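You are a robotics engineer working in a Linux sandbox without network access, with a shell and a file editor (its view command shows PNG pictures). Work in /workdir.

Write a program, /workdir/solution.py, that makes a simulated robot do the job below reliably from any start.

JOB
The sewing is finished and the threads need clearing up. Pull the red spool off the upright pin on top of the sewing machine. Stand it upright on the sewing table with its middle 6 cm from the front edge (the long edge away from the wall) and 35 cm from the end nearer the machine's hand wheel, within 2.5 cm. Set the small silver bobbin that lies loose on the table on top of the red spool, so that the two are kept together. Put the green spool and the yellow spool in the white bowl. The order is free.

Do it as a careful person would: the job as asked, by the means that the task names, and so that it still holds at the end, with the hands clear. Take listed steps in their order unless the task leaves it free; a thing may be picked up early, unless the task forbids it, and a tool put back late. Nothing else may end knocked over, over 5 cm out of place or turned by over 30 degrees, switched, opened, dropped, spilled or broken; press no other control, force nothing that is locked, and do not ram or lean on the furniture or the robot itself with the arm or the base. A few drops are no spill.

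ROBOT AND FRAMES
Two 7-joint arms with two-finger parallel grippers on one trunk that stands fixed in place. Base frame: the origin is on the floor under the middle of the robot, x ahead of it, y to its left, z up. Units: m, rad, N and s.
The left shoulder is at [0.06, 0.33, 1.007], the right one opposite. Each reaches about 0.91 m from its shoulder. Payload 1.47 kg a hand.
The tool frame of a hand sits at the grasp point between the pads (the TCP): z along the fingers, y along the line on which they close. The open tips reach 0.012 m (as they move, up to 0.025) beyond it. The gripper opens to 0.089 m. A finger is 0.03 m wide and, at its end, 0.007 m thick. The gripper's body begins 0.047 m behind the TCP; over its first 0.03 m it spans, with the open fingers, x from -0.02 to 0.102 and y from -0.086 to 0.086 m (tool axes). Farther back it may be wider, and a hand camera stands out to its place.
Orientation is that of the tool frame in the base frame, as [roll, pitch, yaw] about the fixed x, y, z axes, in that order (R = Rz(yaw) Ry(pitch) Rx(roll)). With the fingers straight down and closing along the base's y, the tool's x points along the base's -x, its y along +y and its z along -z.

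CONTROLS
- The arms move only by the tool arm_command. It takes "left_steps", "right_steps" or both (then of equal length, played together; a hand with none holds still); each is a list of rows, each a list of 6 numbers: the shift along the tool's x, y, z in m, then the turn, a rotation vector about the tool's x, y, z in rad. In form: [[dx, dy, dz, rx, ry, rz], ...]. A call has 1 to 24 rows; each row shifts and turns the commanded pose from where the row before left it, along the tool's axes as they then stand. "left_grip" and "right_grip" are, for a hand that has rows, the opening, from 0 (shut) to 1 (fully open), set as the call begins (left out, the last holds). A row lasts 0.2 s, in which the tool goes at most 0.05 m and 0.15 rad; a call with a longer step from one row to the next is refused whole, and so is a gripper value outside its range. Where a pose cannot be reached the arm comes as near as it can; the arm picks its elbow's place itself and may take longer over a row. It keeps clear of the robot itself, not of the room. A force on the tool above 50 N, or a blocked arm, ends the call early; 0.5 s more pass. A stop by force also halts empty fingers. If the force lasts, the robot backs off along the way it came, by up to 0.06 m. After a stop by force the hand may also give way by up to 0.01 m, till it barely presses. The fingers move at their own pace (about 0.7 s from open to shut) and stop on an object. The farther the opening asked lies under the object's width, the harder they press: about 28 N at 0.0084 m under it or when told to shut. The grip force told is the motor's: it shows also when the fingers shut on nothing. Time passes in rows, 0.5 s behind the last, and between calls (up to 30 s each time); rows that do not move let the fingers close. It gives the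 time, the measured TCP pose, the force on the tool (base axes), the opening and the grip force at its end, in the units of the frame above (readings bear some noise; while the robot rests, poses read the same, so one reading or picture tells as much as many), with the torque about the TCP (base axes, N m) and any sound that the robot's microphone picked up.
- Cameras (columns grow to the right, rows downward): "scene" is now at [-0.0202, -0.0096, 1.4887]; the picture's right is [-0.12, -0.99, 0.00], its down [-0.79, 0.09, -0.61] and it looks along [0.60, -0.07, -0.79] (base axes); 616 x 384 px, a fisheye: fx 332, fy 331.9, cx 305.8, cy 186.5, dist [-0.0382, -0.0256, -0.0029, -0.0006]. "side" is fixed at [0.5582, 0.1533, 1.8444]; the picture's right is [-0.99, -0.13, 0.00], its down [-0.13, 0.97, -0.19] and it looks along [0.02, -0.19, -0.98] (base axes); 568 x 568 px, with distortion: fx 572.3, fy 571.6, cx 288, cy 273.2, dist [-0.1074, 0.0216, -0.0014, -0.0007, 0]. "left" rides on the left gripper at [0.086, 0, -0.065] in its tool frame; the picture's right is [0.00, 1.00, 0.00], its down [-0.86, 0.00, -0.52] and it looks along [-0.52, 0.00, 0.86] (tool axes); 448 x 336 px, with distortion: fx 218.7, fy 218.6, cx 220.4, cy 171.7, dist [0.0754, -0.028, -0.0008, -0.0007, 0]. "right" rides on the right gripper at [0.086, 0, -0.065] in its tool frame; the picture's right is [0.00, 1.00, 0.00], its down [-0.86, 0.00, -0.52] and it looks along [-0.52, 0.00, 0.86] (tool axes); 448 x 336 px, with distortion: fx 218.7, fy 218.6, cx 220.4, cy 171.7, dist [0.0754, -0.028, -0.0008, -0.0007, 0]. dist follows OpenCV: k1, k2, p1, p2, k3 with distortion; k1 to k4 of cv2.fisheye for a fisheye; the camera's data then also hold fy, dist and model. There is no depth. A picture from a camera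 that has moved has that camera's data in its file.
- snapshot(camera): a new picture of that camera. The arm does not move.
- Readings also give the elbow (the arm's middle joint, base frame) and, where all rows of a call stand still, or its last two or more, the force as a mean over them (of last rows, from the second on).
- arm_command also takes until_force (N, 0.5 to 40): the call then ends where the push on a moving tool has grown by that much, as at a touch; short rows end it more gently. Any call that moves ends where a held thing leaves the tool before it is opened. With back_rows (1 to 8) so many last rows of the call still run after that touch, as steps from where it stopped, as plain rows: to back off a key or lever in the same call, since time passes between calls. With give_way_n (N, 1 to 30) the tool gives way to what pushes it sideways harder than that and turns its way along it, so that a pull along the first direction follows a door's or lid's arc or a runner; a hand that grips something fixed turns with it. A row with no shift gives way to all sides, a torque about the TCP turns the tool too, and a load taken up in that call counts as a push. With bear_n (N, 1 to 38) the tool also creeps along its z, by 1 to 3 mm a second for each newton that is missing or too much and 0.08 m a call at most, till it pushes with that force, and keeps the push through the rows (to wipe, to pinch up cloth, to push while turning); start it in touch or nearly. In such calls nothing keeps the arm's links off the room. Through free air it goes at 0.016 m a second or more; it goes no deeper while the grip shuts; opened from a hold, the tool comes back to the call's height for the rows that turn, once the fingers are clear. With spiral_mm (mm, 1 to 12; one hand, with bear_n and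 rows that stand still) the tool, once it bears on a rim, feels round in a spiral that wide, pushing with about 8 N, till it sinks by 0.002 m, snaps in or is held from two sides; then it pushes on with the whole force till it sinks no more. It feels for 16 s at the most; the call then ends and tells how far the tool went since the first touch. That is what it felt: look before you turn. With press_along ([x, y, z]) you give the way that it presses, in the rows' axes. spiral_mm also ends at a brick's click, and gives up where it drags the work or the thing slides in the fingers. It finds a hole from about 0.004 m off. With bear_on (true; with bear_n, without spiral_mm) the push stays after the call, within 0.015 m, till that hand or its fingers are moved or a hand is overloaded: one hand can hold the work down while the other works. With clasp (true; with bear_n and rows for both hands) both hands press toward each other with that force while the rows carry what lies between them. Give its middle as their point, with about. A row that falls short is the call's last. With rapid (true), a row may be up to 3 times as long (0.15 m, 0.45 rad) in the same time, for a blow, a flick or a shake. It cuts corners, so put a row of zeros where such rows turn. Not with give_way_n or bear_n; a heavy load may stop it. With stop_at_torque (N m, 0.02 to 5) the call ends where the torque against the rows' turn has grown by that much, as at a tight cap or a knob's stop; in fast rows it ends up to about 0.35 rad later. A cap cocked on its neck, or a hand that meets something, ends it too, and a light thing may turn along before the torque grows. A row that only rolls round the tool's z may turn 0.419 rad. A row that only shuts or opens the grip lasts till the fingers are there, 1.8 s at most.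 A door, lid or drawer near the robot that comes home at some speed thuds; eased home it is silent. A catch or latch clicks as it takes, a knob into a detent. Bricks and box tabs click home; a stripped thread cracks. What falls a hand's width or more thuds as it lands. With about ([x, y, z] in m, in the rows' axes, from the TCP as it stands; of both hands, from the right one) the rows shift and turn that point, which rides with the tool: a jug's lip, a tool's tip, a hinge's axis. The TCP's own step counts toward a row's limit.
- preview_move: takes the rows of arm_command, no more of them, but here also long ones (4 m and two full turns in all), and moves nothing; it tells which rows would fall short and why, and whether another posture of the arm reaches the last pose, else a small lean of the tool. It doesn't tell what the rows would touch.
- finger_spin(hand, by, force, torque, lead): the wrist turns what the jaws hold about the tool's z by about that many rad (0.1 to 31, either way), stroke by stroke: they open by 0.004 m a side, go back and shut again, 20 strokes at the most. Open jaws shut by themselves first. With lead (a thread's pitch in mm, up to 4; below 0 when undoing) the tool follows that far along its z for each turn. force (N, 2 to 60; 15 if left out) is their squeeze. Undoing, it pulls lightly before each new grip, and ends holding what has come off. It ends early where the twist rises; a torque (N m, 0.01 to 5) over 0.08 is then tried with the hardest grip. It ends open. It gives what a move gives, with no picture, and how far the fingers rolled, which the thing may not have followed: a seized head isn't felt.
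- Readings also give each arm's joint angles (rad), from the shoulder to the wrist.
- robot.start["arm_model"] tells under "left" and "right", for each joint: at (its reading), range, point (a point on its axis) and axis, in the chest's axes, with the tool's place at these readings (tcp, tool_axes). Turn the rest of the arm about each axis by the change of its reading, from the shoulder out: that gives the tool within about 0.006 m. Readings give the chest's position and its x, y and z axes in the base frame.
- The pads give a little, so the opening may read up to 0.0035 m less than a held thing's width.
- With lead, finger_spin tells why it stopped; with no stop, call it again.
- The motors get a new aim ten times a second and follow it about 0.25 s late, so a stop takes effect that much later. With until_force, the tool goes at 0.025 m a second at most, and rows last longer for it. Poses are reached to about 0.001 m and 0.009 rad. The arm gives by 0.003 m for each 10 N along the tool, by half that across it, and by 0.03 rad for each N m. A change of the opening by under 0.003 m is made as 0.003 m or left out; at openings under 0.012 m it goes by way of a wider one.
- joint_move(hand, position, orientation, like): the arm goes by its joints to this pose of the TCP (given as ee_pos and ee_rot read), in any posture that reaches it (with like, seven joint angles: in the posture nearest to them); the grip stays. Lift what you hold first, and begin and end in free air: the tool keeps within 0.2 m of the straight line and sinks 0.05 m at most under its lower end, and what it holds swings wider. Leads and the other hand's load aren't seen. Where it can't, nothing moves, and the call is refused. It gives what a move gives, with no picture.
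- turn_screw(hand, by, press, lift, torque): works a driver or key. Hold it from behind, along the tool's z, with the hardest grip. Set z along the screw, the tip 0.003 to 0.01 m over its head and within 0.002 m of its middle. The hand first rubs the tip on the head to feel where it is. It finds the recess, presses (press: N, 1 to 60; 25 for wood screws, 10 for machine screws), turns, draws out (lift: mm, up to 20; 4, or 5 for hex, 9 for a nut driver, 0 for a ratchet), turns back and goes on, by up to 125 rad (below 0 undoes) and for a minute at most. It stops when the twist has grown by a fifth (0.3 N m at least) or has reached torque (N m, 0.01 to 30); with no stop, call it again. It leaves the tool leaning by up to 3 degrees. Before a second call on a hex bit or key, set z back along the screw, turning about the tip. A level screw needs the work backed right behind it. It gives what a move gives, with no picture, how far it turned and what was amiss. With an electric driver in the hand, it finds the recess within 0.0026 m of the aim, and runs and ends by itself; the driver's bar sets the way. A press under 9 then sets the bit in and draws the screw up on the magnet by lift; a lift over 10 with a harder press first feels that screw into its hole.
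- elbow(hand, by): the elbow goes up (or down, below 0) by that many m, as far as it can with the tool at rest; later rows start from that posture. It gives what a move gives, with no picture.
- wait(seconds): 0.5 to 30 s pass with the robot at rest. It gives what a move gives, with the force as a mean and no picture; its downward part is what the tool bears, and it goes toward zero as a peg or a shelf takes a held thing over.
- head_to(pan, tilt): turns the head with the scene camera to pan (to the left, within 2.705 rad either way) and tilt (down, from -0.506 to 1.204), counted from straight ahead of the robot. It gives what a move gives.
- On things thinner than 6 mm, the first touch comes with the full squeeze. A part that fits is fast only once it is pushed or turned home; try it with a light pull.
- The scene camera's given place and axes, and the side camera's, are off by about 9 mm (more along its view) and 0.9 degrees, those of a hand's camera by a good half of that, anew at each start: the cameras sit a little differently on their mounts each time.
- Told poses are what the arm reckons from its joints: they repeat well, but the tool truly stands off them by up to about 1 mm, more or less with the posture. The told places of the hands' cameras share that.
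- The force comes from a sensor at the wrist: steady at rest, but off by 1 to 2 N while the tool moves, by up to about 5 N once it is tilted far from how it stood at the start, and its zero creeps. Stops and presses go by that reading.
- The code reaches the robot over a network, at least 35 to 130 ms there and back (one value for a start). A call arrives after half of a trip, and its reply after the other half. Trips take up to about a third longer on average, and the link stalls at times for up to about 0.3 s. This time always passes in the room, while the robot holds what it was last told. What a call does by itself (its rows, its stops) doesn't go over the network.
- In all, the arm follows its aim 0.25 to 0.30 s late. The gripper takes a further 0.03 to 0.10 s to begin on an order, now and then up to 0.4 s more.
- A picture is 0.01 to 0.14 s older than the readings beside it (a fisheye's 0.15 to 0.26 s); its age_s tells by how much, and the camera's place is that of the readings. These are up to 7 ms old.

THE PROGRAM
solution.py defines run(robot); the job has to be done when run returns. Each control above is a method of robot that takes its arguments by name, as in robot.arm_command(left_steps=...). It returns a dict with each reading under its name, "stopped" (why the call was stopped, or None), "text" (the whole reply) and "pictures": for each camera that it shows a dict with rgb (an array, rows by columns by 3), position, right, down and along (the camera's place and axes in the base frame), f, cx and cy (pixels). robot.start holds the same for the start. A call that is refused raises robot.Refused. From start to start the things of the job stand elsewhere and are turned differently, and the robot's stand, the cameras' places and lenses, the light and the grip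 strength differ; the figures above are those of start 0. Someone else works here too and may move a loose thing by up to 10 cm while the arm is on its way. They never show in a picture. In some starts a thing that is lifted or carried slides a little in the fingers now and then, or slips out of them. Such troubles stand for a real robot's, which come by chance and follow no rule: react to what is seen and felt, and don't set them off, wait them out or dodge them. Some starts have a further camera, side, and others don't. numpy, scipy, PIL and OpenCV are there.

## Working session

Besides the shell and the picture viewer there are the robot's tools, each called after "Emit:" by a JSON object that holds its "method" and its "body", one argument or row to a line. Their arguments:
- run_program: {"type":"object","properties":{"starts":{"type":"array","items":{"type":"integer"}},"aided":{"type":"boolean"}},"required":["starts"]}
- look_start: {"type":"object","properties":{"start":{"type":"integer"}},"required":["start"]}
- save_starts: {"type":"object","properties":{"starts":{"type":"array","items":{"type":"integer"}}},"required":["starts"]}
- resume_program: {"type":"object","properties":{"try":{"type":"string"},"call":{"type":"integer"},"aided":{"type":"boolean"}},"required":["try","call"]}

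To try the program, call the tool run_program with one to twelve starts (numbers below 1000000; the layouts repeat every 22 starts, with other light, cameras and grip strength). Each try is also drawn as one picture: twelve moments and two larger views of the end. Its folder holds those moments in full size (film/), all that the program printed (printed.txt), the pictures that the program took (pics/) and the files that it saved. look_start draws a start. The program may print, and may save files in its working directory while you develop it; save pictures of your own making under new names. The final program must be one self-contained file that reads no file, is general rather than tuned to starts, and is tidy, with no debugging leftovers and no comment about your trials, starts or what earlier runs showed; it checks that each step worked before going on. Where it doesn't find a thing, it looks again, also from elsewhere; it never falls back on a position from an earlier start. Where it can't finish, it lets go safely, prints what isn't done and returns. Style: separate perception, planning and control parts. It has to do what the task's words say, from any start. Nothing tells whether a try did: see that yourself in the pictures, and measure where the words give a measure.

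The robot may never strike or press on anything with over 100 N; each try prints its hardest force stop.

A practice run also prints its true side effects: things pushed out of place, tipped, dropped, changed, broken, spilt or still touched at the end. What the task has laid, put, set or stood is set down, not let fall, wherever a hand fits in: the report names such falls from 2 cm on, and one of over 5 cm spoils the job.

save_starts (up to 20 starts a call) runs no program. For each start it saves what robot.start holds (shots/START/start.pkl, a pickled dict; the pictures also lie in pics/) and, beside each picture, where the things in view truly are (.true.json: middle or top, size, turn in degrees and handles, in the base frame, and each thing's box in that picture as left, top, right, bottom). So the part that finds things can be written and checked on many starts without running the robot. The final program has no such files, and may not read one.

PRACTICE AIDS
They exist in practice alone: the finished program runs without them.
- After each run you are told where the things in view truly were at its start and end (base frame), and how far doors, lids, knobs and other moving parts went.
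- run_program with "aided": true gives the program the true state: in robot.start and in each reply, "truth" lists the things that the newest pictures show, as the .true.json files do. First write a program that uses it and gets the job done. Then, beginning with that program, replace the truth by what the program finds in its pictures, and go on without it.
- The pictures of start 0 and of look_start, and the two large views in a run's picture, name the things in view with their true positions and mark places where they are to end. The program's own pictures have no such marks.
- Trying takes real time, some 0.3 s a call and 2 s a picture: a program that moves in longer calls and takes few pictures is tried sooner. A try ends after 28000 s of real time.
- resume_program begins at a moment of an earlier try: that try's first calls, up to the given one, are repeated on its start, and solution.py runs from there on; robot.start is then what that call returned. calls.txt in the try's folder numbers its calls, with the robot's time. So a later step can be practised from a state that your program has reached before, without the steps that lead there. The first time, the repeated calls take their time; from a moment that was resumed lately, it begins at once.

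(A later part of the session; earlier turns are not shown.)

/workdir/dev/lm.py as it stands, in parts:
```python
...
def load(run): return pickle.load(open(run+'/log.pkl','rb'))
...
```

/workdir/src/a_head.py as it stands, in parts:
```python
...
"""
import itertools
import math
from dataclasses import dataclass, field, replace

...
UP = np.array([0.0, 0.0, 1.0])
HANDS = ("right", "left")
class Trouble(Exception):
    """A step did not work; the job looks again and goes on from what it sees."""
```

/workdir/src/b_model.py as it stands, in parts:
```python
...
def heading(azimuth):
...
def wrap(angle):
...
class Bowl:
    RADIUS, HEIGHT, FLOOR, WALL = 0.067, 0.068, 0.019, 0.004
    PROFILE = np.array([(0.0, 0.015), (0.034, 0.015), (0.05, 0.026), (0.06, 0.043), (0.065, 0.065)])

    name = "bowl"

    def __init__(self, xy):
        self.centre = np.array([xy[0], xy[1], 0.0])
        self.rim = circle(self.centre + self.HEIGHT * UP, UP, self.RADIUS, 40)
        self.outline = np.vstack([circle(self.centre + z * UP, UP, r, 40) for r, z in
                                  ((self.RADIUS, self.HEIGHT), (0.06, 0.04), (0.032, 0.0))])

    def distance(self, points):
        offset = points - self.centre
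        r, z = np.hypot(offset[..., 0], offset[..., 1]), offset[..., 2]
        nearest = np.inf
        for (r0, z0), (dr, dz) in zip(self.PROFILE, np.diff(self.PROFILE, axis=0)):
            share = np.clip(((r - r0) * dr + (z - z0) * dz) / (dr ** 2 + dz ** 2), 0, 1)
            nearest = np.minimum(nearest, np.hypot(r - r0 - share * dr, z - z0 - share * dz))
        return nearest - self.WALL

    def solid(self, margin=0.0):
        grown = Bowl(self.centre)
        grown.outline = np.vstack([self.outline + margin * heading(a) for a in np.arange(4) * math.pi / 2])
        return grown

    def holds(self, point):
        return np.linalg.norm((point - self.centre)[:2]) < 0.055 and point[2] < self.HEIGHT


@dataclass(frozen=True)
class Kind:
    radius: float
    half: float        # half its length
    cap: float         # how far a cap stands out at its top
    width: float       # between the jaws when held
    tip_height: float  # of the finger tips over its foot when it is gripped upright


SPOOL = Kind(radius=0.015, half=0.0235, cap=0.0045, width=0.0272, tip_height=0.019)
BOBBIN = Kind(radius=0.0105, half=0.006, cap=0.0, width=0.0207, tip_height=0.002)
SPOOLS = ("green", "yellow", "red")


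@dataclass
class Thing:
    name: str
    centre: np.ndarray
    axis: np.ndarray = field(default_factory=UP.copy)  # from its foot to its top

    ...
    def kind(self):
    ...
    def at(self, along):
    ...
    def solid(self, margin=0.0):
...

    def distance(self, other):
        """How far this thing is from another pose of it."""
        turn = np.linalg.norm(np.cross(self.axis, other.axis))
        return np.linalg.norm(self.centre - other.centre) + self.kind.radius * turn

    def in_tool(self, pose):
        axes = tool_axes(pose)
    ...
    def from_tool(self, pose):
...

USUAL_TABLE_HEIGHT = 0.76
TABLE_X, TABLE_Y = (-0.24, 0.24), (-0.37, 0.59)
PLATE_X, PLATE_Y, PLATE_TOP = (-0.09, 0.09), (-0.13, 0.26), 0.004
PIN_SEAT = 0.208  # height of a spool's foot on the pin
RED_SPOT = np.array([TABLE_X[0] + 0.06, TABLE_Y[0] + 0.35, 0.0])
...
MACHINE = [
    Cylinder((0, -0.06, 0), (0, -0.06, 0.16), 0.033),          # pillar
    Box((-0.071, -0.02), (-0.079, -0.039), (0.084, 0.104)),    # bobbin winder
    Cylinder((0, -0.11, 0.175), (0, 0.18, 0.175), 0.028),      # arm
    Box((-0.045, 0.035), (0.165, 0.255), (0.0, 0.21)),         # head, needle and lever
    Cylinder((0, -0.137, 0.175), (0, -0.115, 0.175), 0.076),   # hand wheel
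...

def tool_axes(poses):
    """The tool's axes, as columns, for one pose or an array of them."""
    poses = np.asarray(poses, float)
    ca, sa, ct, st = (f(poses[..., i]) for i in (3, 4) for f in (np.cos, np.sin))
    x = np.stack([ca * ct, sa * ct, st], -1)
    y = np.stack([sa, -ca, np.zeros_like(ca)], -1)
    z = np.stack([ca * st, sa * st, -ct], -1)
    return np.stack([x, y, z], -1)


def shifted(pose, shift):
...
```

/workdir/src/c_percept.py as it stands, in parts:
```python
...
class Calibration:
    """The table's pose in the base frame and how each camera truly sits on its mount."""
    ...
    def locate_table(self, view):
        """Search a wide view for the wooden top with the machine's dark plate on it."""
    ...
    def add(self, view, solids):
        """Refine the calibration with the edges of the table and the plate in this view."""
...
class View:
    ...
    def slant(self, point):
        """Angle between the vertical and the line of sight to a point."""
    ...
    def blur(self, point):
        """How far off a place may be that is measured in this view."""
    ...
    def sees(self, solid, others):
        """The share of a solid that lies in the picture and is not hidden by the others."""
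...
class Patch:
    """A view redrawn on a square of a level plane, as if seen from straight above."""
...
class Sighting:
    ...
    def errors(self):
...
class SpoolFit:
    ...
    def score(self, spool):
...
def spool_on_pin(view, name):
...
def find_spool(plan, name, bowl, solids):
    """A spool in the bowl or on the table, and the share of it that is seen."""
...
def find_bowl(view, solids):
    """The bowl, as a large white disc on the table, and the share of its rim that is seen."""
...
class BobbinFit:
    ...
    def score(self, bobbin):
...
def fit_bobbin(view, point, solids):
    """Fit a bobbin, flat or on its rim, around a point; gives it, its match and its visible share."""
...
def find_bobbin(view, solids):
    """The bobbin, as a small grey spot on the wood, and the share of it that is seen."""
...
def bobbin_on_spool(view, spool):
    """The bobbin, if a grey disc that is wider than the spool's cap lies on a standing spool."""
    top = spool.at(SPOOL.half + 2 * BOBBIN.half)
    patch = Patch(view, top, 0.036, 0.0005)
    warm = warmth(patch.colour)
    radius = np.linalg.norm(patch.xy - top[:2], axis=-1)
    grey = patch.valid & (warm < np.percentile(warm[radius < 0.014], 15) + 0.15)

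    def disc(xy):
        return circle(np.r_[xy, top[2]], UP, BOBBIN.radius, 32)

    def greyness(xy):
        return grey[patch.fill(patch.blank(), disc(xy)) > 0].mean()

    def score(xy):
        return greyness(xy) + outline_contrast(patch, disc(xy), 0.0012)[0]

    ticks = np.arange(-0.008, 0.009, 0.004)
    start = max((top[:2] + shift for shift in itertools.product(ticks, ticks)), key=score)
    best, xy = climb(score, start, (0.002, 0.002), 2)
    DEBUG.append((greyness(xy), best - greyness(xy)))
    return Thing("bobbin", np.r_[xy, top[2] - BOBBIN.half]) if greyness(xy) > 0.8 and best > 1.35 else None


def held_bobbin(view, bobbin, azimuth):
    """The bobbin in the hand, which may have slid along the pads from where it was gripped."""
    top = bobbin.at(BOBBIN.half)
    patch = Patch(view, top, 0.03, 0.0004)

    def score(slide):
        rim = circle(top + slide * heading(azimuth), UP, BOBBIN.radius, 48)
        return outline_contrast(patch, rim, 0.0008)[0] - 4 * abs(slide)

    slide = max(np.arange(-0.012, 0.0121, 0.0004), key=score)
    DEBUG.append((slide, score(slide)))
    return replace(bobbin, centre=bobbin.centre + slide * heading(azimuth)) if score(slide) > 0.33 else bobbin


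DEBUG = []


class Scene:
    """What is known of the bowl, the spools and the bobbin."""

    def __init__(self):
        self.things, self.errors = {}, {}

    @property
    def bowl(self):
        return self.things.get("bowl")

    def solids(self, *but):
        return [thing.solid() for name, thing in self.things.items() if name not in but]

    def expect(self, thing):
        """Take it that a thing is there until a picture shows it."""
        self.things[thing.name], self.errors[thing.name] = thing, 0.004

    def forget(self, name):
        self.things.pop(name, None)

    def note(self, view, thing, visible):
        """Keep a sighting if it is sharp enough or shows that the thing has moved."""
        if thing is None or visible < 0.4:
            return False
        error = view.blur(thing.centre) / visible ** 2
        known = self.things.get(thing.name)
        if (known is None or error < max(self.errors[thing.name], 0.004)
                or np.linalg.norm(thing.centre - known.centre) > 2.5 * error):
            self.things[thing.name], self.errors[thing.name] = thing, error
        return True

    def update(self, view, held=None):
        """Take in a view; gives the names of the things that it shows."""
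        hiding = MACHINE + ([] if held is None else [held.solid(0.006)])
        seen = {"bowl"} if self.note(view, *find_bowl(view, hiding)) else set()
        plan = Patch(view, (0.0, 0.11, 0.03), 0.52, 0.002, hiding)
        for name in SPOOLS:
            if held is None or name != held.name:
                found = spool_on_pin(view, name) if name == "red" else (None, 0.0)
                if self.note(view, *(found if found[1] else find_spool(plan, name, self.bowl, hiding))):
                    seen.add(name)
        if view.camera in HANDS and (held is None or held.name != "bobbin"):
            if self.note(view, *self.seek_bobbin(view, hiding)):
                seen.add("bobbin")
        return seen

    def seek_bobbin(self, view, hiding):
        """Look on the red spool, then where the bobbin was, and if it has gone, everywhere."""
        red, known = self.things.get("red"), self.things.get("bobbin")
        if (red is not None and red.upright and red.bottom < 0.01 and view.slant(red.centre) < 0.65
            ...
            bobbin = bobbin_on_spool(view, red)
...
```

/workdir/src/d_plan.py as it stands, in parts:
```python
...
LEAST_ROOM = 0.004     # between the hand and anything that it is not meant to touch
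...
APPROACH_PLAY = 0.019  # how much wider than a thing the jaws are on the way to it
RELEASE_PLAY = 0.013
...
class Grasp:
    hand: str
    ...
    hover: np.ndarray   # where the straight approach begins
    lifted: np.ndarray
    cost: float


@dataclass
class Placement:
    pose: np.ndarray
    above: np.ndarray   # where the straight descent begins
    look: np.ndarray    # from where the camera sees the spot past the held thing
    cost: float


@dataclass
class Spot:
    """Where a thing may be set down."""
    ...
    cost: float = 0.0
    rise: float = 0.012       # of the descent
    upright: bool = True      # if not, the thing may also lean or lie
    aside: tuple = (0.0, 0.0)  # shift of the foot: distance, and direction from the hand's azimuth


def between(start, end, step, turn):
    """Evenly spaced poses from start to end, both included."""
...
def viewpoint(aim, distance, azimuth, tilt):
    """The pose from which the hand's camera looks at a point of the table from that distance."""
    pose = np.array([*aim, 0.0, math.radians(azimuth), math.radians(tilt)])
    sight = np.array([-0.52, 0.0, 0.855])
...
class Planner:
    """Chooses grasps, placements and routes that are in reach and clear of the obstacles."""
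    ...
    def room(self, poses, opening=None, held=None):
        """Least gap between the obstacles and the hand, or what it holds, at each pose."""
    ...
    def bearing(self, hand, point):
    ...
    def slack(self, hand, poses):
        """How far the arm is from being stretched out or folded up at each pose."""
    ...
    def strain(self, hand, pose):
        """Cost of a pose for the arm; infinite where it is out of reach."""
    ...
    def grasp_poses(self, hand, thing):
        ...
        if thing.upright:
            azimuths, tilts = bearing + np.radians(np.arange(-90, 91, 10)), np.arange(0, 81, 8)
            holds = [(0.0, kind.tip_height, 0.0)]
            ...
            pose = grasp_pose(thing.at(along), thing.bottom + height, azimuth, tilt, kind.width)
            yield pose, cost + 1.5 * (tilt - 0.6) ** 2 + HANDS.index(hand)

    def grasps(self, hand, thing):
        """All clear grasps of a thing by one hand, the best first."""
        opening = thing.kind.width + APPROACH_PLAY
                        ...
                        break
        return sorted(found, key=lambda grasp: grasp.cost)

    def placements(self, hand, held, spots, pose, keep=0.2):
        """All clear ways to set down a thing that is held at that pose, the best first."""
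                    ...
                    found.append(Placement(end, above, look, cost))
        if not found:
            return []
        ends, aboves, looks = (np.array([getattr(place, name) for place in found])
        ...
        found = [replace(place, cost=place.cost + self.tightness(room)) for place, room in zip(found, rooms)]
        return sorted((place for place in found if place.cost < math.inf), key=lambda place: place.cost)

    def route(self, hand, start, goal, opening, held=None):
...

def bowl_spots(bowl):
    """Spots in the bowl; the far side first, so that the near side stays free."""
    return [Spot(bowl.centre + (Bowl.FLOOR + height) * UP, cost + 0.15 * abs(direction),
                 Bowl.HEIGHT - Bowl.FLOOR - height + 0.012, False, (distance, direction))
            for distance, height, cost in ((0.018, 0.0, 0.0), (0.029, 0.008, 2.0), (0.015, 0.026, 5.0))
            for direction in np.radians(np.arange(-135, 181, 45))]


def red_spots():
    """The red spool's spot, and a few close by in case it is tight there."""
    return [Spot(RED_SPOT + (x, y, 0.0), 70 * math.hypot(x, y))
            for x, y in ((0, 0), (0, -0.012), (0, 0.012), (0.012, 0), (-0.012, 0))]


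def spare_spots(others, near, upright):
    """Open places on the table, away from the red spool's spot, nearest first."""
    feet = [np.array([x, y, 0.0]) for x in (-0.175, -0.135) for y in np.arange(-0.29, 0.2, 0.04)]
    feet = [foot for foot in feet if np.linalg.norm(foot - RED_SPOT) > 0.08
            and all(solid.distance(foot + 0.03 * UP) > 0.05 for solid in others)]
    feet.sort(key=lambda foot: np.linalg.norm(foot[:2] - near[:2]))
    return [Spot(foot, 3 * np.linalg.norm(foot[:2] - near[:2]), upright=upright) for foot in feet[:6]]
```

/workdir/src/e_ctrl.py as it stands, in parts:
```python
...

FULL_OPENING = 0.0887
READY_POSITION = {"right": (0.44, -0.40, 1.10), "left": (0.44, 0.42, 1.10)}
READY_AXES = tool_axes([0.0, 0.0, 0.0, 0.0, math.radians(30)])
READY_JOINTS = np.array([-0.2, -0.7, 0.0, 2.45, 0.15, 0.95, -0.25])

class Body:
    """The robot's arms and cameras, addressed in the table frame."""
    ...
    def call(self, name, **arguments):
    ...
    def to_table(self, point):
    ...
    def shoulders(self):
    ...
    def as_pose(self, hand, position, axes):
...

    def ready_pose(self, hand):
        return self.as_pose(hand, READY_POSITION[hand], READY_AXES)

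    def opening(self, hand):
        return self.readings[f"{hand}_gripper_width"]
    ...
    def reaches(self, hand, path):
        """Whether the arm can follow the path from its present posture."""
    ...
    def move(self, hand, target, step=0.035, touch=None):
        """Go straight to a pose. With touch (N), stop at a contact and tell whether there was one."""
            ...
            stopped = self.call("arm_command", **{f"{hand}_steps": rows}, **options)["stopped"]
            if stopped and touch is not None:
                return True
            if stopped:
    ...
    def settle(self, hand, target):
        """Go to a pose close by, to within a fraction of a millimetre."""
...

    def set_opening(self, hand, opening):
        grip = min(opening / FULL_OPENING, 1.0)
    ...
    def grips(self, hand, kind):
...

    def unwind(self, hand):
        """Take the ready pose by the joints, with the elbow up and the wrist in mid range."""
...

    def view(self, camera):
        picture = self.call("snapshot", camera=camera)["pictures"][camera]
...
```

```bash
cd /workdir && cp -r src src_v1 && python3 - <<'EOF'
import re
def sub(path, old, new, count=1):
    s=open(path).read()
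    assert old in s, (path, old[:60])
    open(path,'w').write(s.replace(old,new,count))

# ---------------- head / model
sub('src/a_head.py','import itertools\n','import heapq\nimport itertools\n')
m='src/b_model.py'
sub(m,'''    name = "bowl"
''','''    name, axis = "bowl", UP
''')
sub(m,'''    tip_height: float  # of the finger tips over its foot when it is gripped upright
''','''    tip_height: float  # of the finger tips over its foot when it is gripped upright
    tilt: float        # of the fingers that suits it best
''')
sub(m,'tip_height=0.019)','tip_height=0.019, tilt=0.6)')
sub(m,'tip_height=0.002)','tip_height=0.002, tilt=0.75)')
sub(m,'''    def distance(self, other):
        """How far this thing is from another pose of it."""
        turn = np.linalg.norm(np.cross(self.axis, other.axis))
        return np.linalg.norm(self.centre - other.centre) + self.kind.radius * turn

''','')
sub(m,'''USUAL_TABLE_HEIGHT = 0.76
''','''def displacement(thing, other):
    """How far apart two poses of a thing are."""
    turn = np.linalg.norm(np.cross(thing.axis, other.axis))
    return np.linalg.norm(thing.centre - other.centre) + SPOOL.radius * turn


USUAL_TABLE_HEIGHT = 0.76
''')
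sub(m,'''def tool_axes(poses):''','''def stands_on_table(spool):
    return spool is not None and spool.upright and spool.bottom < 0.01


def tool_axes(poses):''')

# ---------------- perception
p='src/c_percept.py'
sub(p,'''    DEBUG.append((greyness(xy), best - greyness(xy)))
    return Thing("bobbin", np.r_[xy, top[2] - BOBBIN.half]) if greyness(xy) > 0.8 and best > 1.35 else None
''','''    if greyness(xy) > 0.68 and best - greyness(xy) > 0.5:
        return Thing("bobbin", np.r_[xy, top[2] - BOBBIN.half])
    return None
''')
sub(p,'''    DEBUG.append((slide, score(slide)))
''','')
s=open(p).read()
s=s[:s.index('DEBUG = []')]+'''class Scene:
    """What is known of the bowl, the spools and the bobbin."""

    def __init__(self):
        self.things, self.errors = {}, {}

    @property
    def bowl(self):
        return self.things.get("bowl")

    def solids(self, *but, margin=0.0):
        return [thing.solid(margin) for name, thing in self.things.items() if name not in but]

    def expect(self, thing):
        """Take it that a thing is there until a picture shows it."""
        self.things[thing.name], self.errors[thing.name] = thing, 0.004

    def forget(self, name):
        self.things.pop(name, None)

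    def note(self, view, thing, visible):
        """Keep a sighting if it is sharp enough or shows that the thing has moved."""
        if thing is None or visible < 0.4:
            return False
        error = view.blur(thing.centre) / visible ** 2
        known = self.things.get(thing.name)
        if (known is None or error < max(self.errors[thing.name], 0.004)
                or np.linalg.norm(thing.centre - known.centre) > 2.5 * error):
            self.things[thing.name], self.errors[thing.name] = thing, error
        return True

    def update(self, view, held=None):
        """Take in a view; gives the names of the things that it shows."""
        hiding = MACHINE + ([] if held is None else [held.solid(0.006)])
        seen = {"bowl"} if self.note(view, *find_bowl(view, hiding)) else set()
        plan = Patch(view, (0.0, 0.11, 0.03), 0.52, 0.002, hiding)
        for name in SPOOLS:
            if held is None or name != held.name:
                found = spool_on_pin(view, name) if name == "red" else (None, 0.0)
                if self.note(view, *(found if found[1] else find_spool(plan, name, self.bowl, hiding))):
                    seen.add(name)
        if view.camera in HANDS and (held is None or held.name != "bobbin"):
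            if self.note(view, *self.seek_bobbin(view, hiding)):
                seen.add("bobbin")
        return seen

    def seek_bobbin(self, view, hiding):
        """Look where the bobbin was and, if it has gone, all over the table and on the red spool."""
        red, known = self.things.get("red"), self.things.get("bobbin")
        stacked = None
        top_in_view = (stands_on_table(red) and view.slant(red.centre) < 0.65
                       and view.sees(red.solid(), hiding + self.solids("red", "bobbin")) > 0.9)
        hiding = hiding + self.solids("bobbin", margin=0.002)
        if known is not None and known.bottom < SPOOL.half:
            if view.blur(known.centre) > 0.006:
                return None, 0.0
            bobbin, match, visible = fit_bobbin(view, known.centre, hiding)
            if match > 0.5:
                return bobbin, visible
            if view.sees(known.solid(), hiding) < 0.9:
                return None, 0.0
        elif known is not None and stands_on_table(red) and not top_in_view:
            return None, 0.0
        elif top_in_view:
            stacked = bobbin_on_spool(view, red)
        if stacked is not None:
            return stacked, 1.0
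        self.forget("bobbin")
        return find_bobbin(view, hiding)


'''
open(p,'w').write(s)

# ---------------- planning
d='src/d_plan.py'
sub(d,'''    lifted: np.ndarray
    cost: float
''','''    lifted: np.ndarray
    cost: float

    def moved(self, shift):
        return Grasp(self.hand, *(shifted(pose, shift) for pose in (self.pose, self.hover, self.lifted)), self.cost)

    def sweep(self):
        return np.vstack([between(self.pose, end, 0.012, 1.0) for end in (self.hover, self.lifted)])

    def resembles(self, other):
        return self.hand == other.hand and np.abs((self.pose - other.pose) * (10, 10, 10, 1, 1)).sum() < 0.45
''')
sub(d,'''    look: np.ndarray    # from where the camera sees the spot past the held thing
    cost: float
''','''    look: np.ndarray    # from where the camera sees the spot past the held thing
    depth: float
    cost: float
''')
sub(d,'''    rise: float = 0.012       # of the descent
    upright: bool = True      # if not, the thing may also lean or lie
    aside: tuple = (0.0, 0.0)  # shift of the foot: distance, and direction from the hand's azimuth
''','''    lean: float = 0.0          # how far from upright the thing may be as it is let go
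    rise: float = 0.015        # over the foot, where the descent begins
    depth: float = 0.012       # under the foot, where it is given up
    aside: tuple = (0.0, 0.0)  # shift of the foot: distance, and direction from the hand's azimuth
''')
sub(d,'''    """The pose from which the hand's camera looks at a point of the table from that distance."""
    pose = np.array([*aim, 0.0, math.radians(azimuth), math.radians(tilt)])''','''    """The pose from which the hand's camera looks at a point from that distance; angles in degrees."""
    pose = np.array([*aim, math.radians(azimuth), math.radians(tilt)])''')
sub(d,'np.arange(0, 81, 8)','np.arange(8, 73, 8)')
sub(d,'1.5 * (tilt - 0.6) ** 2','1.5 * (tilt - kind.tilt) ** 2')
sub(d,'''        """All clear grasps of a thing by one hand, the best first."""''','''        """All clear grasps of a thing by one hand."""''')
sub(d,'''        return sorted(found, key=lambda grasp: grasp.cost)
''','''        return found
''')
s=open(d).read()
a,b=s.index('    def placements('),s.index('        if not found:\n            return []')
s=s[:a]+'''    def placements(self, hand, held, spots):
        """All clear ways to set down a held thing."""
        found = []
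        erect = math.atan2(held.axis[0], -held.axis[2])
        if held.kind is BOBBIN:  # it may lie on either face
            erect = BOBBIN.tilt + wrap(2 * (erect - BOBBIN.tilt)) / 2
        options = [erect, erect - 0.25, erect + 0.25]
        options += [tilt for tilt in (0.15, 0.45, 0.75, 1.05) if abs(tilt - erect) > 0.4]
        for spot in spots:
            tilts = [tilt for tilt in options if -0.6 < tilt < 1.62 and abs(tilt - erect) <= spot.lean]
            azimuths = self.bearing(hand, spot.foot) + np.radians(np.arange(-75, 76, 15))
            for azimuth, tilt in itertools.product(azimuths, tilts):
                end = np.array([0.0, 0.0, 0.0, azimuth, tilt])
                thing = held.from_tool(end)
                foot = spot.foot + spot.aside[0] * heading(azimuth + spot.aside[1])
                end[:3] = foot - (*thing.centre[:2], thing.bottom)
                above = shifted(end, spot.rise * UP)
                look = shifted(above, 0.012 * UP - 0.04 * heading(azimuth))
                cost = spot.cost + 3 * min(abs(tilt - erect), 0.6) + abs(tilt - erect) / (1 + spot.lean ** 4)
                cost += max(self.strain(hand, end), self.strain(hand, above))
                if cost < math.inf:
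                    found.append(Placement(end, above, look, spot.depth, cost))
'''+s[b:]
open(d,'w').write(s)
sub(d,'''        return sorted((place for place in found if place.cost < math.inf), key=lambda place: place.cost)
''','''        return [place for place in found if place.cost < math.inf]

    def transfers(self, thing, spots, placer, failed):
        """Grasps with a placement that suits each, the best first; those like failed ones come late."""
        grasps = [grasp for hand in HANDS for grasp in self.grasps(hand, thing)]
        queue = sorted((grasp.cost + 2 * sum(grasp.resembles(other) for other in failed), index, None)
                       for index, grasp in enumerate(grasps))
        known = {}
        while queue:
            cost, index, place = heapq.heappop(queue)
            grasp = grasps[index]
            if place is not None:
                yield cost, grasp, place
                continue
            held = thing.in_tool(grasp.pose)
            hold = (grasp.hand, *np.round(np.r_[held.centre, held.axis], 3))
            if hold not in known:
                known[hold] = placer.placements(grasp.hand, held, spots)
            totals = [cost + place.cost + 0.2 * (place.pose[3] - grasp.pose[3]) ** 2 for place in known[hold]]
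            if totals:
                heapq.heappush(queue, (min(totals), index, known[hold][int(np.argmin(totals))]))
''')
s=open(d).read()
s=s[:s.index('def bowl_spots')]+'''def bowl_spots(bowl):
    """Spots in the bowl; the far side first, so that the near side stays free."""
    return [Spot(bowl.centre + (Bowl.FLOOR + height) * UP, cost + 0.15 * abs(direction), lean=math.pi,
                 rise=Bowl.HEIGHT - Bowl.FLOOR - height + 0.015, depth=height + 0.012, aside=(distance, direction))
            for distance, height, cost in ((0.018, 0.0, 0.0), (0.029, 0.008, 2.0), (0.015, 0.026, 5.0))
            for direction in np.radians(np.arange(-135, 181, 45))]


def red_spots():
    """The red spool's spot, and a few close by in case it is tight there."""
    return [Spot(RED_SPOT + (x, y, 0.0), 70 * math.hypot(x, y), lean=0.26)
            for x, y in ((0, 0), (0, -0.011), (0, 0.011), (0.011, 0), (-0.011, 0))]


def spool_top(spool):
    return [Spot(spool.at(SPOOL.half), depth=0.006)]


def spare_spots(thing, others):
    """Open places on the table near a thing, away from the red spool's spot."""
    feet = [np.array([x, y, 0.0]) for x in (-0.175, -0.135) for y in np.arange(-0.29, 0.2, 0.04)]
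    feet = [foot for foot in feet if np.linalg.norm(foot - RED_SPOT) > 0.08
            and all(solid.distance(foot + 0.03 * UP) > 0.05 for solid in others)]
    gaps = [np.linalg.norm((foot - thing.centre)[:2]) for foot in feet]
    # A bobbin that was taken by its rim is let go aslant, and topples onto its face.
    ways = ((0.0, 0.0, 0.8), (0.008, 2.0, 0.8)) if thing.kind is BOBBIN else ((0.0, 0.0, 0.26), (0.0, 4.0, math.pi))
    return [Spot(feet[index] + height * UP, cost + 3 * gaps[index], lean)
            for index in np.argsort(gaps)[:6] for height, cost, lean in ways]


'''
open(d,'w').write(s)

# ---------------- control
e='src/e_ctrl.py'
s=open(e).read()
a,b=s.index('READY_POSITION = {'),s.index('class Body')
s=s[:a]+'''

@dataclass(frozen=True)
class Posture:
    """A pose of the right hand in the base frame, which the left hand mirrors, and joints to suit."""
    pose: tuple
    joints: tuple

    def tool(self, hand):
        pose = np.multiply(self.pose, 1 if hand == "right" else (1, -1, 1, -1, 1))
        return pose[:3], tool_axes(pose)


# Both leave the head's view of the table free. A tucked arm is also out of the other arm's way.
READY = Posture((0.66, -0.42, 1.02, -0.14, 0.26), (-0.17, 0.24, 0.03, 1.67, 0.0, 0.97, 0.0))
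TUCKED = Posture((0.44, -0.41, 1.10, 0.0, 0.52), (-0.2, -0.7, 0.0, 2.45, 0.15, 0.95, -0.25))


'''+s[b:]
a,b=s.index('    def unwind('),s.index('    def view(')
s=s[:a]+'''    def is_in(self, hand, posture):
        return (np.abs(np.subtract(self.readings[f"{hand}_joint angles"], posture.joints)).max() < 0.45
                and np.linalg.norm(self.tool(hand)[0] - posture.tool(hand)[0]) < 0.02)

    def is_wound(self, hand):
        """Whether the arm would swing wide on its way to a posture."""
        joints = self.readings[f"{hand}_joint angles"]
        return abs(joints[0]) > 1.8 or abs(joints[4]) > 1.5

    def take(self, hand, posture):
        if not self.is_in(hand, posture):
            position, axes = posture.tool(hand)
            reply = self.call("joint_move", hand=hand, position=position.tolist(), like=list(posture.joints),
                              orientation=Rotation.from_matrix(axes).as_euler("xyz").tolist())
            if reply["stopped"]:
                raise Trouble(f"the {hand} arm was stopped: {reply['stopped']}")

'''+s[b:]
open(e,'w').write(s)
sub(e,'''    def ready_pose(self, hand):
        return self.as_pose(hand, READY_POSITION[hand], READY_AXES)

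''','')
EOF
grep -h "plan" runs/006_*/printed.txt | head -12; grep -h STOP runs/00[56]_*/printed.txt | head; python3 - <<'EOF'
import pickle,glob
for f in sorted(glob.glob('/workdir/runs/00[56]_*/log.pkl'))[:11]:
    L=pickle.load(open(f,'rb'))
    st=set((o.get('stopped') or '')[:140] for n,t,k,o in L)
    print(f[14:30],[s for s in st if s][:3], L[-1][3].get('time'))
EOF
```

```text
green [-0.208 -0.288  0.023] 255 plan 3.4
green [-0.15  -0.31   0.023] 198 plan 3.3
green [-0.117 -0.325  0.023] 159 plan 3.4
green [-0.148 -0.108  0.023] 287 plan 3.2
yellow [-0.032 -0.213  0.023] 65 plan 3.3
red [0.    0.    0.231] 82 plan 0.2
bobbin [-0.066 -0.348  0.006] 250 plan 0.5
green [-0.219 -0.099  0.023] 405 plan 2.8
yellow [-0.042 -0.168  0.023] 47 plan 6.6
red [0.    0.    0.231] 115 plan 0.3
bobbin [-0.019 -0.342  0.006] 213 plan 0.5
green [-0.02  -0.151  0.023] 4 plan 0.7
   STOP arm_command stopped in row 7 (right hand): the held thing left the tool; the commanded pose is now the measured one
005_start2/log.p ["stopped in row 8 (right hand): the force on the tool changed by as much as was asked; the commanded pose now lies on the row's line, as far ", "stopped in row 9 (right hand): the force on the tool changed by as much as was asked; the commanded pose now lies on the row's line, as far "] None
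005_start8/log.p ["stopped in row 7 (right hand): the force on the tool changed by as much as was asked; the commanded pose now lies on the row's line, as far ", "stopped in row 8 (right hand): the force on the tool changed by as much as was asked; the commanded pose now lies on the row's line, as far ", "stopped in row 6 (right hand): the force on the tool changed by as much as was asked; the commanded pose now lies on the row's line, as far "] None
006_start105/log [] 85.4
006_start204/log ["stopped in row 8 (right hand): the force on the tool changed by as much as was asked; the commanded pose now lies on the row's line, as far ", "stopped in row 10 (right hand): the force on the tool changed by as much as was asked; the commanded pose now lies on the row's line, as far", "stopped in row 9 (right hand): the force on the tool changed by as much as was asked; the commanded pose now lies on the row's line, as far "] None
006_start313/log ["stopped in row 7 (right hand): the force on the tool changed by as much as was asked; the commanded pose now lies on the row's line, as far ", "stopped in row 8 (right hand): the force on the tool changed by as much as was asked; the commanded pose now lies on the row's line, as far ", "stopped in row 9 (right hand): the force on the tool changed by as much as was asked; the commanded pose now lies on the row's line, as far "] None
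006_start412/log ["stopped in row 8 (right hand): the force on the tool changed by as much as was asked; the commanded pose now lies on the row's line, as far ", 'stopped in row 7 (right hand): the held thing left the tool; the commanded pose is now the measured one', "stopped in row 9 (left hand): the force on the tool changed by as much as was asked; the commanded pose now lies on the row's line, as far a"] None
006_start520/log ["stopped in row 7 (right hand): the force on the tool changed by as much as was asked; the commanded pose now lies on the row's line, as far ", "stopped in row 8 (right hand): the force on the tool changed by as much as was asked; the commanded pose now lies on the row's line, as far ", "stopped in row 9 (right hand): the force on the tool changed by as much as was asked; the commanded pose now lies on the row's line, as far "] None
006_start627/log ["stopped in row 8 (right hand): the force on the tool changed by as much as was asked; the commanded pose now lies on the row's line, as far ", "stopped in row 10 (right hand): the force on the tool changed by as much as was asked; the commanded pose now lies on the row's line, as far", "stopped in row 9 (right hand): the force on the tool changed by as much as was asked; the commanded pose now lies on the row's line, as far "] None
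006_start770/log ["stopped in row 8 (right hand): the force on the tool changed by as much as was asked; the commanded pose now lies on the row's line, as far ", "stopped in row 9 (right hand): the force on the tool changed by as much as was asked; the commanded pose now lies on the row's line, as far "] None
006_start865/log ["stopped in row 9 (right hand): the force on the tool changed by as much as was asked; the commanded pose now lies on the row's line, as far "] None
```

```bash
cd /workdir && python3 - <<'EOF'
def sub(path, old, new, count=1):
    s=open(path).read()
    assert old in s, (path, old[:60])
    open(path,'w').write(s.replace(old,new,count))
sub('src/d_plan.py','spot.cost + 3 * min(abs(tilt - erect), 0.6) + abs(tilt - erect) / (1 + spot.lean ** 4)','spot.cost + 2 * math.sqrt(abs(tilt - erect))')
sub('src/e_ctrl.py','''            if stopped and touch is not None:
                return True''','''            if stopped and touch is not None and "left the tool" not in stopped:
                return True''')
sub('src/e_ctrl.py','''    def set_opening(''','''    def feel_down(self, hand, pose, depth):
        """Lower the hand through a pose until it touches; gives the height over the pose, or None."""
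        height = math.inf
        for _ in range(4):
            near = shifted(pose, 0.015 * UP)
            early = self.pose(hand)[2] > near[2] + 0.003 and self.move(hand, near, step=0.004, touch=TOUCH)
            if not early and not self.move(hand, shifted(pose, -depth * UP), step=0.0015, touch=TOUCH):
                return None
            # A stop that comes early may be the sensor's noise, so it has to come twice.
            before, height = height, self.pose(hand)[2] - pose[2]
            if height < 0.003 or before - height < 0.002:
                break
        return height

    def set_opening(''')
sub('src/e_ctrl.py','FULL_OPENING = 0.0887\n','FULL_OPENING = 0.0887\nTOUCH = 3.0  # N\n')
sub('src/a_head.py','from dataclasses','from collections import Counter\nfrom dataclasses')
EOF
cat > src/f_job.py <<'EOF'
# ======================================================================================
# The job
# ======================================================================================

NAMES = ("bowl", *SPOOLS, "bobbin")
HEAD_POSES = ((0.0, 0.85), (0.0, 0.6), (0.5, 0.85), (-0.5, 0.85))  # pan and tilt

# Views for a hand's camera, as aim, distance, azimuth and tilt. The survey shows the edges of the
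# table and the plate from several sides; the search looks into the corners as well.
SURVEY = {
    "right": [((-0.10, -0.22, 0), 0.36, 0, 35), ((-0.15, -0.2, 0), 0.25, -50, 30),
              ((-0.12, -0.12, 0), 0.27, 70, 40), ((-0.10, 0.0, 0), 0.30, 20, 60)],
    "left": [((-0.13, 0.15, 0), 0.36, 0, 40), ((-0.15, 0.2, 0), 0.27, 45, 35),
             ((-0.13, 0.0, 0), 0.27, -70, 40), ((-0.10, 0.05, 0), 0.30, -20, 60)],
}
SEARCH = {
    "right": [((-0.12, -0.24, 0), 0.28, 0, 35), ((-0.14, -0.04, 0), 0.28, 20, 40),
              ((-0.02, -0.2, 0), 0.25, 40, 65), ((0.09, -0.26, 0), 0.28, 10, 60),
              ((-0.05, 0.0, 0), 0.25, 20, 75), ((0.0, 0.0, PIN_SEAT), 0.2, 25, 60),
              ((0.13, -0.1, 0), 0.3, 55, 70)],
    "left": [((-0.14, 0.14, 0), 0.28, -15, 40), ((-0.05, 0.1, 0), 0.25, -15, 75),
             ((-0.12, 0.38, 0), 0.3, 0, 40), ((0.1, 0.4, 0), 0.3, 0, 60)],
}

SPOT_TOLERANCE = 0.016   # of the red spool
STACK_TOLERANCE = 0.007  # of the bobbin on it
MOST_ROUNDS = 36
MOST_FAILURES = 5        # with one thing


class Job:
    def __init__(self, robot):
        self.calibration, self.scene = Calibration(), Scene()
        self.body = Body(robot, self.calibration)
        self.hand = None   # the one that is out of its tucked posture
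        self.held = None   # what it holds, in its tool frame
        self.surveyed, self.lost = set(), set()
        self.failed_grasps, self.failures = [], Counter()

    # Moving about

    def pose(self):
        return self.body.pose(self.hand)

    def planner(self, *but):
        return Planner(self.body.shoulders(), self.scene.solids(*but))

    def route(self, goal):
        return self.planner().route(self.hand, self.pose(), goal, self.body.opening(self.hand), self.held)

    def follow(self, path):
        for pose in path:
            self.body.move(self.hand, pose, 0.035 if self.held is None else 0.02)

    def go(self, goal):
        path = self.route(goal)
        if path is None or not self.body.reaches(self.hand, path):
            raise Trouble(f"the {self.hand} hand has no clear way")
        self.follow(path)

    def withdraw(self):
        """Back the hand off from where it is, the way that leaves the most room."""
        pose, planner = self.pose(), self.planner()
        back = -heading(pose[3])
        ends = [shifted(pose, 0.05 * way) for way in (UP, UP + 0.5 * back, 0.5 * UP + back, 0.1 * UP + back)]
        rooms = [planner.room(between(pose, end, 0.01, 1.0)[1:], self.body.opening(self.hand)) for end in ends]
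        self.body.move(self.hand, ends[int(np.argmax([min(room.min(), 0.01) for room in rooms]))], 0.01, touch=10)

    def park(self, posture=READY):
        hand, body = self.hand, self.body
        if hand is None:
            return
        if not (body.is_in(hand, READY) or body.is_in(hand, TUCKED)):
            nearest = TUCKED if body.is_wound(hand) else READY
            goal = body.as_pose(hand, *nearest.tool(hand))
            path = self.route(goal)
            if path is None:
                self.withdraw()
                raise Trouble(f"the {hand} hand has no clear way back")
            try:
                self.follow(path)
            except Trouble:
                if np.linalg.norm((self.pose() - goal)[:3]) > 0.15:
                    raise
            body.take(hand, nearest)
        body.take(hand, posture)
        self.hand = None if posture is TUCKED else hand

    def use(self, hand):
        """Make that hand the working one."""
        if hand != self.hand:
            self.park(TUCKED)
            self.hand = hand
            self.body.take(hand, READY)
        if hand not in self.surveyed:
            self.survey()

    def visit(self, view):
        """Take the working hand to a viewpoint, if it is well clear and in reach."""
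        pose, planner = viewpoint(*view), self.planner()
        if planner.slack(self.hand, pose) < 0.015 or planner.room(pose, self.body.opening(self.hand)) < 0.03:
            return False
        path = self.route(pose)
        if path is None or not self.body.reaches(self.hand, path):
            return False
        self.follow(path)
        return True

    # Looking

    def look(self):
        """Look with the working hand; gives the view and the names of the things that it shows."""
        view = self.body.view(self.hand)
        return view, self.scene.update(view, self.held and self.held.from_tool(self.pose()))

    def overview(self):
        self.park()
        return self.scene.update(self.body.view("scene"))

    def find_table(self):
        for pan, tilt in HEAD_POSES:
            self.body.call("head_to", pan=pan, tilt=tilt)
            view = self.body.view("scene")
            if self.calibration.locate_table(view):
                self.scene.update(view)
                self.calibration.add(view, MACHINE + self.scene.solids(margin=0.01))
                self.scene.things.clear()
                self.scene.update(view)
                return
        raise Trouble("the sewing table is not to be seen")

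    def survey(self):
        """Learn how the working hand's camera sits, and see what lies on the table."""
        views = []
        for view in SURVEY[self.hand]:
            if self.visit(view):
                views.append(self.body.view(self.hand))
                self.calibration.add(views[-1], MACHINE + self.scene.solids(margin=0.01))
        if len(views) < 2:
            raise Trouble(f"the {self.hand} hand cannot look over the table")
        self.surveyed.add(self.hand)
        for view in views:
            self.scene.update(view)
        self.park()

    def search(self, names):
        """Look for things where they last were, then all over the table; give up on those not found."""
        wanted = set(names)
        for name in sorted(wanted & set(self.scene.things)):
            for tilt in (60, 40):
                thing = self.scene.things.get(name)
                if name in wanted and thing is not None:
                    self.use("right" if thing.centre[1] < 0.15 else "left")
                    azimuth = math.degrees(self.planner().bearing(self.hand, thing.centre))
                    if self.visit((thing.centre, 0.24, azimuth, tilt)):
                        wanted -= self.look()[1]
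        for hand in HANDS:
            for view in SEARCH[hand]:
                if wanted:
                    self.use(hand)
                    if self.visit(view):
                        wanted -= self.look()[1]
        for name in wanted:
            self.scene.forget(name)
        self.lost |= wanted

    def inspect(self):
        """See everything afresh, last of all with the arms out of the way."""
        self.lost.clear()
        self.search(["bobbin"])
        unseen = set(NAMES) - {"bobbin"} - self.overview()
        if unseen:
            self.search(unseen)

    # Handling

    def check_on(self, name, tolerance):
        """Look at a thing; gives how it has shifted, or None if that is more than the tolerance."""
        before = self.scene.things[name]
        view, seen = self.look()
        hiding = MACHINE + self.scene.solids(name, "bowl")
        hiding += [] if self.held is None else [self.held.from_tool(self.pose()).solid(0.006)]
        if name not in seen and view.sees(before.solid(), hiding) > 0.85:
            self.scene.forget(name)
        after = self.scene.things.get(name)
        if after is None or displacement(after, before) > tolerance:
            return None
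        return after.centre - before.centre

    def pick(self, name, grasp):
        """Take a thing up. Gives False, with the hand clear, if things have moved meanwhile."""
        hand, body, kind = self.hand, self.body, self.scene.things[name].kind
        body.set_opening(hand, kind.width + APPROACH_PLAY)
        self.go(grasp.hover)
        shift = self.check_on(name, 0.008)
        if shift is None:
            return False
        grasp = grasp.moved(shift)
        if self.planner(name).room(grasp.sweep(), kind.width + APPROACH_PLAY).min() < LEAST_ROOM - 0.001:
            return False
        body.settle(hand, grasp.hover)
        for _ in range(2):
            blocked = body.move(hand, grasp.pose, 0.005, touch=4) and self.pose()[2] > grasp.pose[2] + 0.002
            if not blocked:
                break
        shift = self.check_on(name, 0.006)
        if shift is None or blocked:
            body.move(hand, grasp.hover, 0.01)
            if blocked:
                raise Trouble(f"the fingers met something on their way to the {name}")
            return False
        if np.linalg.norm(shift) > 0.0025:
            grasp = grasp.moved(shift)
            body.move(hand, grasp.pose, 0.003, touch=4)
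        body.set_opening(hand, 0.0)
        if not body.grips(hand, kind):
            body.set_opening(hand, kind.width + APPROACH_PLAY)
            body.move(hand, grasp.hover, 0.01)
            raise Trouble(f"the jaws did not close on the {name}")
        held = self.scene.things[name].in_tool(self.pose())
        axis = held.axis * (1, 0, 1)  # the jaws centre it and turn it square
        self.held = Thing(name, held.centre * (1, 0, 1), axis / np.linalg.norm(axis))
        self.scene.forget(name)
        body.move(hand, grasp.lifted, 0.01)
        return True

    def choose_placement(self, spots, tried):
        """The best placement from where the hand is; one at hand is worth more than a far one."""
        pose = self.pose()
        places = self.placer(self.held.name).placements(self.hand, self.held, spots)
        if not places:
            raise Trouble(f"there is no clear place for the {self.held.name}")

        def cost(place):
            change = place.look - pose
            near_tried = sum(np.linalg.norm((place.pose - other.pose)[:3]) < 0.015 for other in tried)
            at_hand = np.linalg.norm(change * (1, 1, 1, 0.1, 0.1)) < 0.015
            return place.cost + 0.2 * change[3] ** 2 + 3 * near_tried - at_hand

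        return min(places, key=cost)

    def placer(self, name):
        """A planner for setting a thing down; the red spool is no obstacle to the bobbin on it."""
        stacking = name == "bobbin" and self.red_is_placed()
        return self.planner(name, *(["red"] if stacking else []))

    def place(self, spots, support=None):
        """Set the held thing down on one of the spots, which follow a support if that moves."""
        hand, body, name, tried = self.hand, self.body, self.held.name, []
        looked_from = None
        for _ in range(9):
            place = self.choose_placement(spots(), tried)
            if looked_from is None or np.linalg.norm((place.look - looked_from) * (1, 1, 1, 0.1, 0.1)) > 0.015:
                self.go(place.look)
                view, _ = self.look()
                if support == "red":
                    pose = self.pose()
                    self.held = held_bobbin(view, self.held.from_tool(pose), pose[3]).in_tool(pose)
                looked_from = self.pose()
                continue
            looked_from = None
            body.settle(hand, place.above)
            if support is not None and self.check_on(support, 0.006) is None:
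                continue
            height = body.feel_down(hand, place.pose, place.depth)
            if not body.grips(hand, self.held.kind):
                raise Trouble(f"the {name} slipped out of the fingers")
            if height is not None and height < 0.6 * self.held.kind.half + 0.004:
                self.release()
                return
            tried.append(place)
            body.move(hand, place.above, 0.01)
        raise Trouble(f"the {name} could not be set down")

    def release(self):
        thing = self.held.from_tool(self.pose())
        self.body.set_opening(self.hand, thing.kind.width + RELEASE_PLAY)
        self.held = None
        self.body.move(self.hand, shifted(self.pose(), 0.05 * UP), 0.01)
        self.scene.expect(thing)
        self.check_on(thing.name, math.inf)

    def set_aside(self):
        """Set the held thing down on an open place or, failing that, on whatever is under it."""
        thing = self.held.from_tool(self.pose())
        try:
            self.place(lambda: spare_spots(thing, self.scene.solids()))
        except Trouble:
            if self.held is None or not self.body.grips(self.hand, thing.kind):
                raise
            pose = self.pose()
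            self.body.feel_down(self.hand, shifted(pose, -self.held.from_tool(pose).bottom * UP), 0.01)
            self.release()

    def recover(self):
        """Empty the hand, bring it back and look again."""
        for _ in range(4):
            try:
                if self.held is not None and self.body.grips(self.hand, self.held.kind):
                    self.set_aside()
                elif self.held is not None:
                    self.body.set_opening(self.hand, self.held.kind.width + RELEASE_PLAY)
                    self.held = None
                    self.withdraw()
                    self.look()
                self.overview()
                return
            except Trouble as trouble:
                print(f"While recovering: {trouble}.")

    # The sequence

    def in_bowl(self, name):
        spool, bowl = self.scene.things.get(name), self.scene.bowl
        return spool is not None and bowl is not None and bowl.holds(spool.centre)

    def red_is_placed(self):
        red = self.scene.things.get("red")
        return stands_on_table(red) and np.linalg.norm((red.centre - RED_SPOT)[:2]) < SPOT_TOLERANCE

    def bobbin_is_placed(self):
        red, bobbin = self.scene.things.get("red"), self.scene.things.get("bobbin")
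        return (stands_on_table(red) and bobbin is not None and bobbin.bottom > SPOOL.half
                and np.linalg.norm((bobbin.centre - red.centre)[:2]) < STACK_TOLERANCE)

    def left_to_do(self):
        parts = {f"the {name} spool is not in the bowl": self.in_bowl(name) for name in ("green", "yellow")}
        parts["the red spool does not stand on its spot"] = self.red_is_placed()
        parts["the bobbin is not on the red spool"] = self.bobbin_is_placed()
        return [part for part, done in parts.items() if not done]

    def spots_in_bowl(self):
        return [] if self.scene.bowl is None else bowl_spots(self.scene.bowl)

    def spots_on_red(self):
        return spool_top(self.scene.things["red"]) if self.red_is_placed() else []

    def steps(self):
        """What can be done now, as (thing, its spots, what they rest on), in the order of preference."""
        things = self.scene.things
        bobbin = things.get("bobbin")

        def aside(name):
            thing = things[name]
            return name, lambda: spare_spots(thing, self.scene.solids(name)), None

        loose = [name for name in ("green", "yellow") if name in things and not self.in_bowl(name)]
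        steps = [(name, self.spots_in_bowl, "bowl") for name in sorted(loose, key=lambda n: things[n].centre[0])]
        in_the_way = bobbin is not None and not self.red_is_placed() and (
            bobbin.bottom > SPOOL.half or np.linalg.norm((bobbin.centre - RED_SPOT)[:2]) < 0.045)
        if in_the_way or (bobbin is not None and not bobbin.upright):
            steps.append(aside("bobbin"))
        if "red" in things and not self.red_is_placed():
            if not in_the_way or self.failures["bobbin"] >= MOST_FAILURES:
                steps += [("red", red_spots, None), aside("red")][:1 if things["red"].upright else 2]
        elif bobbin is not None and bobbin.upright and self.red_is_placed() and not self.bobbin_is_placed():
            steps.append(("bobbin", self.spots_on_red, "red"))
        return [step for step in steps if self.failures[step[0]] < MOST_FAILURES]

    def choose_grasp(self, name, spots):
        """The best grasp from which the arm can go on to set the thing down, or None."""
        thing = self.scene.things[name]
        options = self.planner(name).transfers(thing, spots, self.placer(name), self.failed_grasps)
        for _, grasp, place in itertools.islice(options, 25):
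            self.use(grasp.hand)
            if self.body.reaches(grasp.hand, [grasp.hover, grasp.pose, grasp.lifted, place.look, place.pose]):
                return grasp
        return None

    def do_a_step(self):
        """Move one thing on; gives False if there is nothing that can be done."""
        for name, spots, support in self.steps():
            thing = self.scene.things[name]
            grasp = self.choose_grasp(name, spots())
            if displacement(thing, self.scene.things.get(name, thing)) > 0.008 or name not in self.scene.things:
                return True
            if grasp is None:
                continue
            try:
                if self.pick(name, grasp.moved(self.scene.things[name].centre - thing.centre)):
                    self.place(spots, support)
                    self.overview()
            except Trouble:
                self.failures[name] += 1
                self.failed_grasps.append(grasp)
                raise
            return True
        return False

    def work(self):
        for hand in reversed(HANDS):
            self.body.take(hand, TUCKED)
        self.find_table()
        inspected = False
        for _ in range(MOST_ROUNDS):
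            try:
                if not self.surveyed:
                    self.use(HANDS[0])
                self.search(set(NAMES) - set(self.scene.things) - self.lost)
                if self.do_a_step():
                    inspected = False
                elif inspected:
                    return
                else:
                    self.inspect()
                    inspected = True
            except Trouble as trouble:
                print(f"Starting over: {trouble}.")
                self.recover()


def run(robot):
    job = Job(robot)
    try:
        job.work()
        job.park(TUCKED)
    except Trouble as trouble:
        print(f"Stopping: {trouble}.")
        job.recover()
    left = job.left_to_do()
    print("Not done: " + "; ".join(left) + "." if left else "Done.")
EOF
cat > dev/wrap.py <<'EOF'


# ---- development wrapper ----
import time, pickle
_run = run
class Rec:
    def __init__(s, r):
        s.r = r; s.start = r.start; s.Refused = r.Refused; s.job = None; s.truth=None
        s.log = [('start', '', {}, dict(r.start, pictures={}))]; s.out = open('trace.txt', 'w'); s.t=0; s.fmax=0
    def say(s, *a):
        print('%6.1f' % s.t, *a, file=s.out, flush=True)
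    def __getattr__(s, n):
        def f(**k):
            import sys
            fr = sys._getframe(); tags = []
            while fr:
                if isinstance(fr.f_locals.get('self'), Job) and fr.f_code.co_name != 'w': tags.append(fr.f_code.co_name)
                fr = fr.f_back
            tag = '/'.join(t for t in tags[::-1] if t not in ('work', 'do_a_step'))
            k = HOOK(s, n, k, tag)
            o = getattr(s.r, n)(**k)
            j = s.job
            st = dict(held=j.held and (j.held.name, j.held.centre, j.held.axis), table=j.calibration.table.copy(), mounts=j.calibration.mounts.copy(),
                      things={m: (t.centre.copy(), t.axis.copy()) for m, t in j.scene.things.items()})
            s.log.append((n, tag, k, dict(o, state=st, pictures=o.get('pictures', {}) if n == 'snapshot' else {})))
            s.t = o.get('time', s.t)
            if n == 'snapshot': s.truth = o.get('truth'); s.tag = tag
            if n == 'preview_move' and 'short' in o['text']: s.say('   preview', tag, o['text'][:150])
            if o.get('stopped') and ('as was asked' not in o['stopped'] or 'pick' in tag): s.say('   STOP', tag, o['stopped'][:120])
            if n == 'arm_command':
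                for h in HANDS:
                    F = np.linalg.norm(o[h + '_contact_force'])
                    if F > 7: s.say('   force', tag, o[h + '_contact_force'])
            return o
        return f
def HOOK(s, n, k, tag): return k
def run(robot):
    np.set_printoptions(precision=3, suppress=True, linewidth=200)
    rec = Rec(robot)
    def after(cls, name, fn):
        old = getattr(cls, name)
        def w(self, *a, **k):
            t = time.process_time()
            r = old(self, *a, **k); fn(self, r, time.process_time() - t, *a, **k); return r
        setattr(cls, name, w)
    after(Job, '__init__', lambda self, r, t, *a: setattr(rec, 'job', self))
    last = {}
    def upd(self, seen, t, view, held=None):
        line = []
        for n in NAMES:
            th = self.things.get(n)
            if th is None:
                if n in last: line.append(n + ':FORGOT'); del last[n]
                continue
            txt = ''
            if n not in last or displacement(th, last[n]) > 0.004: txt += '%s%s' % (th.centre, '' if th.axis[2] > .9 else th.axis)
            last[n] = th
            if rec.truth and n in seen and 'survey' not in rec.tag:
                kind = {'bowl': 'batter bowl', 'bobbin': 'bobbin'}.get(n, 'thread spool')
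                c = [rec.job.body.to_table(x['centre']) - th.centre for x in rec.truth if x['name'] == kind]
                if c:
                    e = min(c, key=lambda v: np.linalg.norm(v[:2])); txt += '(%d,%d)' % (round(e[0] * 1e3), round(e[1] * 1e3))
            if n in seen or txt: line.append(n[:3] + txt)
        rec.say(view.camera, rec.tag, ' '.join(line), 'cpu %.1f' % t)
    after(Scene, 'update', upd)
    after(Job, 'choose_grasp', lambda self, g, t, n, *a: rec.say('GRASP', n, g and (g.hand, g.pose[:3], np.degrees(g.pose[3:]).round(), round(g.cost, 2)), 'cpu %.1f' % t))
    after(Job, 'choose_placement', lambda self, p, t, *a: rec.say('PLACE', p.pose[:3], np.degrees(p.pose[3:]).round(), round(p.cost, 2), 'held', self.held.centre, 'cpu %.1f' % t))
    after(Body, 'feel_down', lambda self, r, t, *a: rec.say('DOWN', r and round(r, 4)))
    after(Body, 'grips', lambda self, r, t, h, k: r or rec.say('NOGRIP', self.opening(h)))
    after(Job, 'recover', lambda self, r, t: rec.say('RECOVERED'))
    after(Job, 'route', lambda self, r, t, g: (r is None or len(r) > 1 or t > 1) and rec.say('  route', r and [q[:3] for q in r], 'cpu %.1f' % t))
    try:
        _run(rec)
    finally:
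        rec.say('END table', rec.job.calibration.table)
        pickle.dump(rec.log, open('log.pkl', 'wb'))
EOF
cat > build.sh <<'EOF'
#!/bin/sh
cd /workdir
cat src/a_head.py src/b_model.py src/c_percept.py src/d_plan.py src/e_ctrl.py src/f_job.py "$@" > solution.py
python3 -c "import ast;ast.parse(open('solution.py').read())" && wc -l solution.py
EOF
chmod +x build.sh; ./build.sh dev/wrap.py; tail -c 200 src/e_ctrl.py | od -c | tail -3; python3 -m pyflakes solution.py 2>&1 | head
```

```text
1841 solution.py
0000260   c   a   l   i   b   r   a   t   i   o   n   ,       f   i   n
0000300   g   e   r   s   )  \n  \n  \n
0000310
python3.13: No module named pyflakes
```

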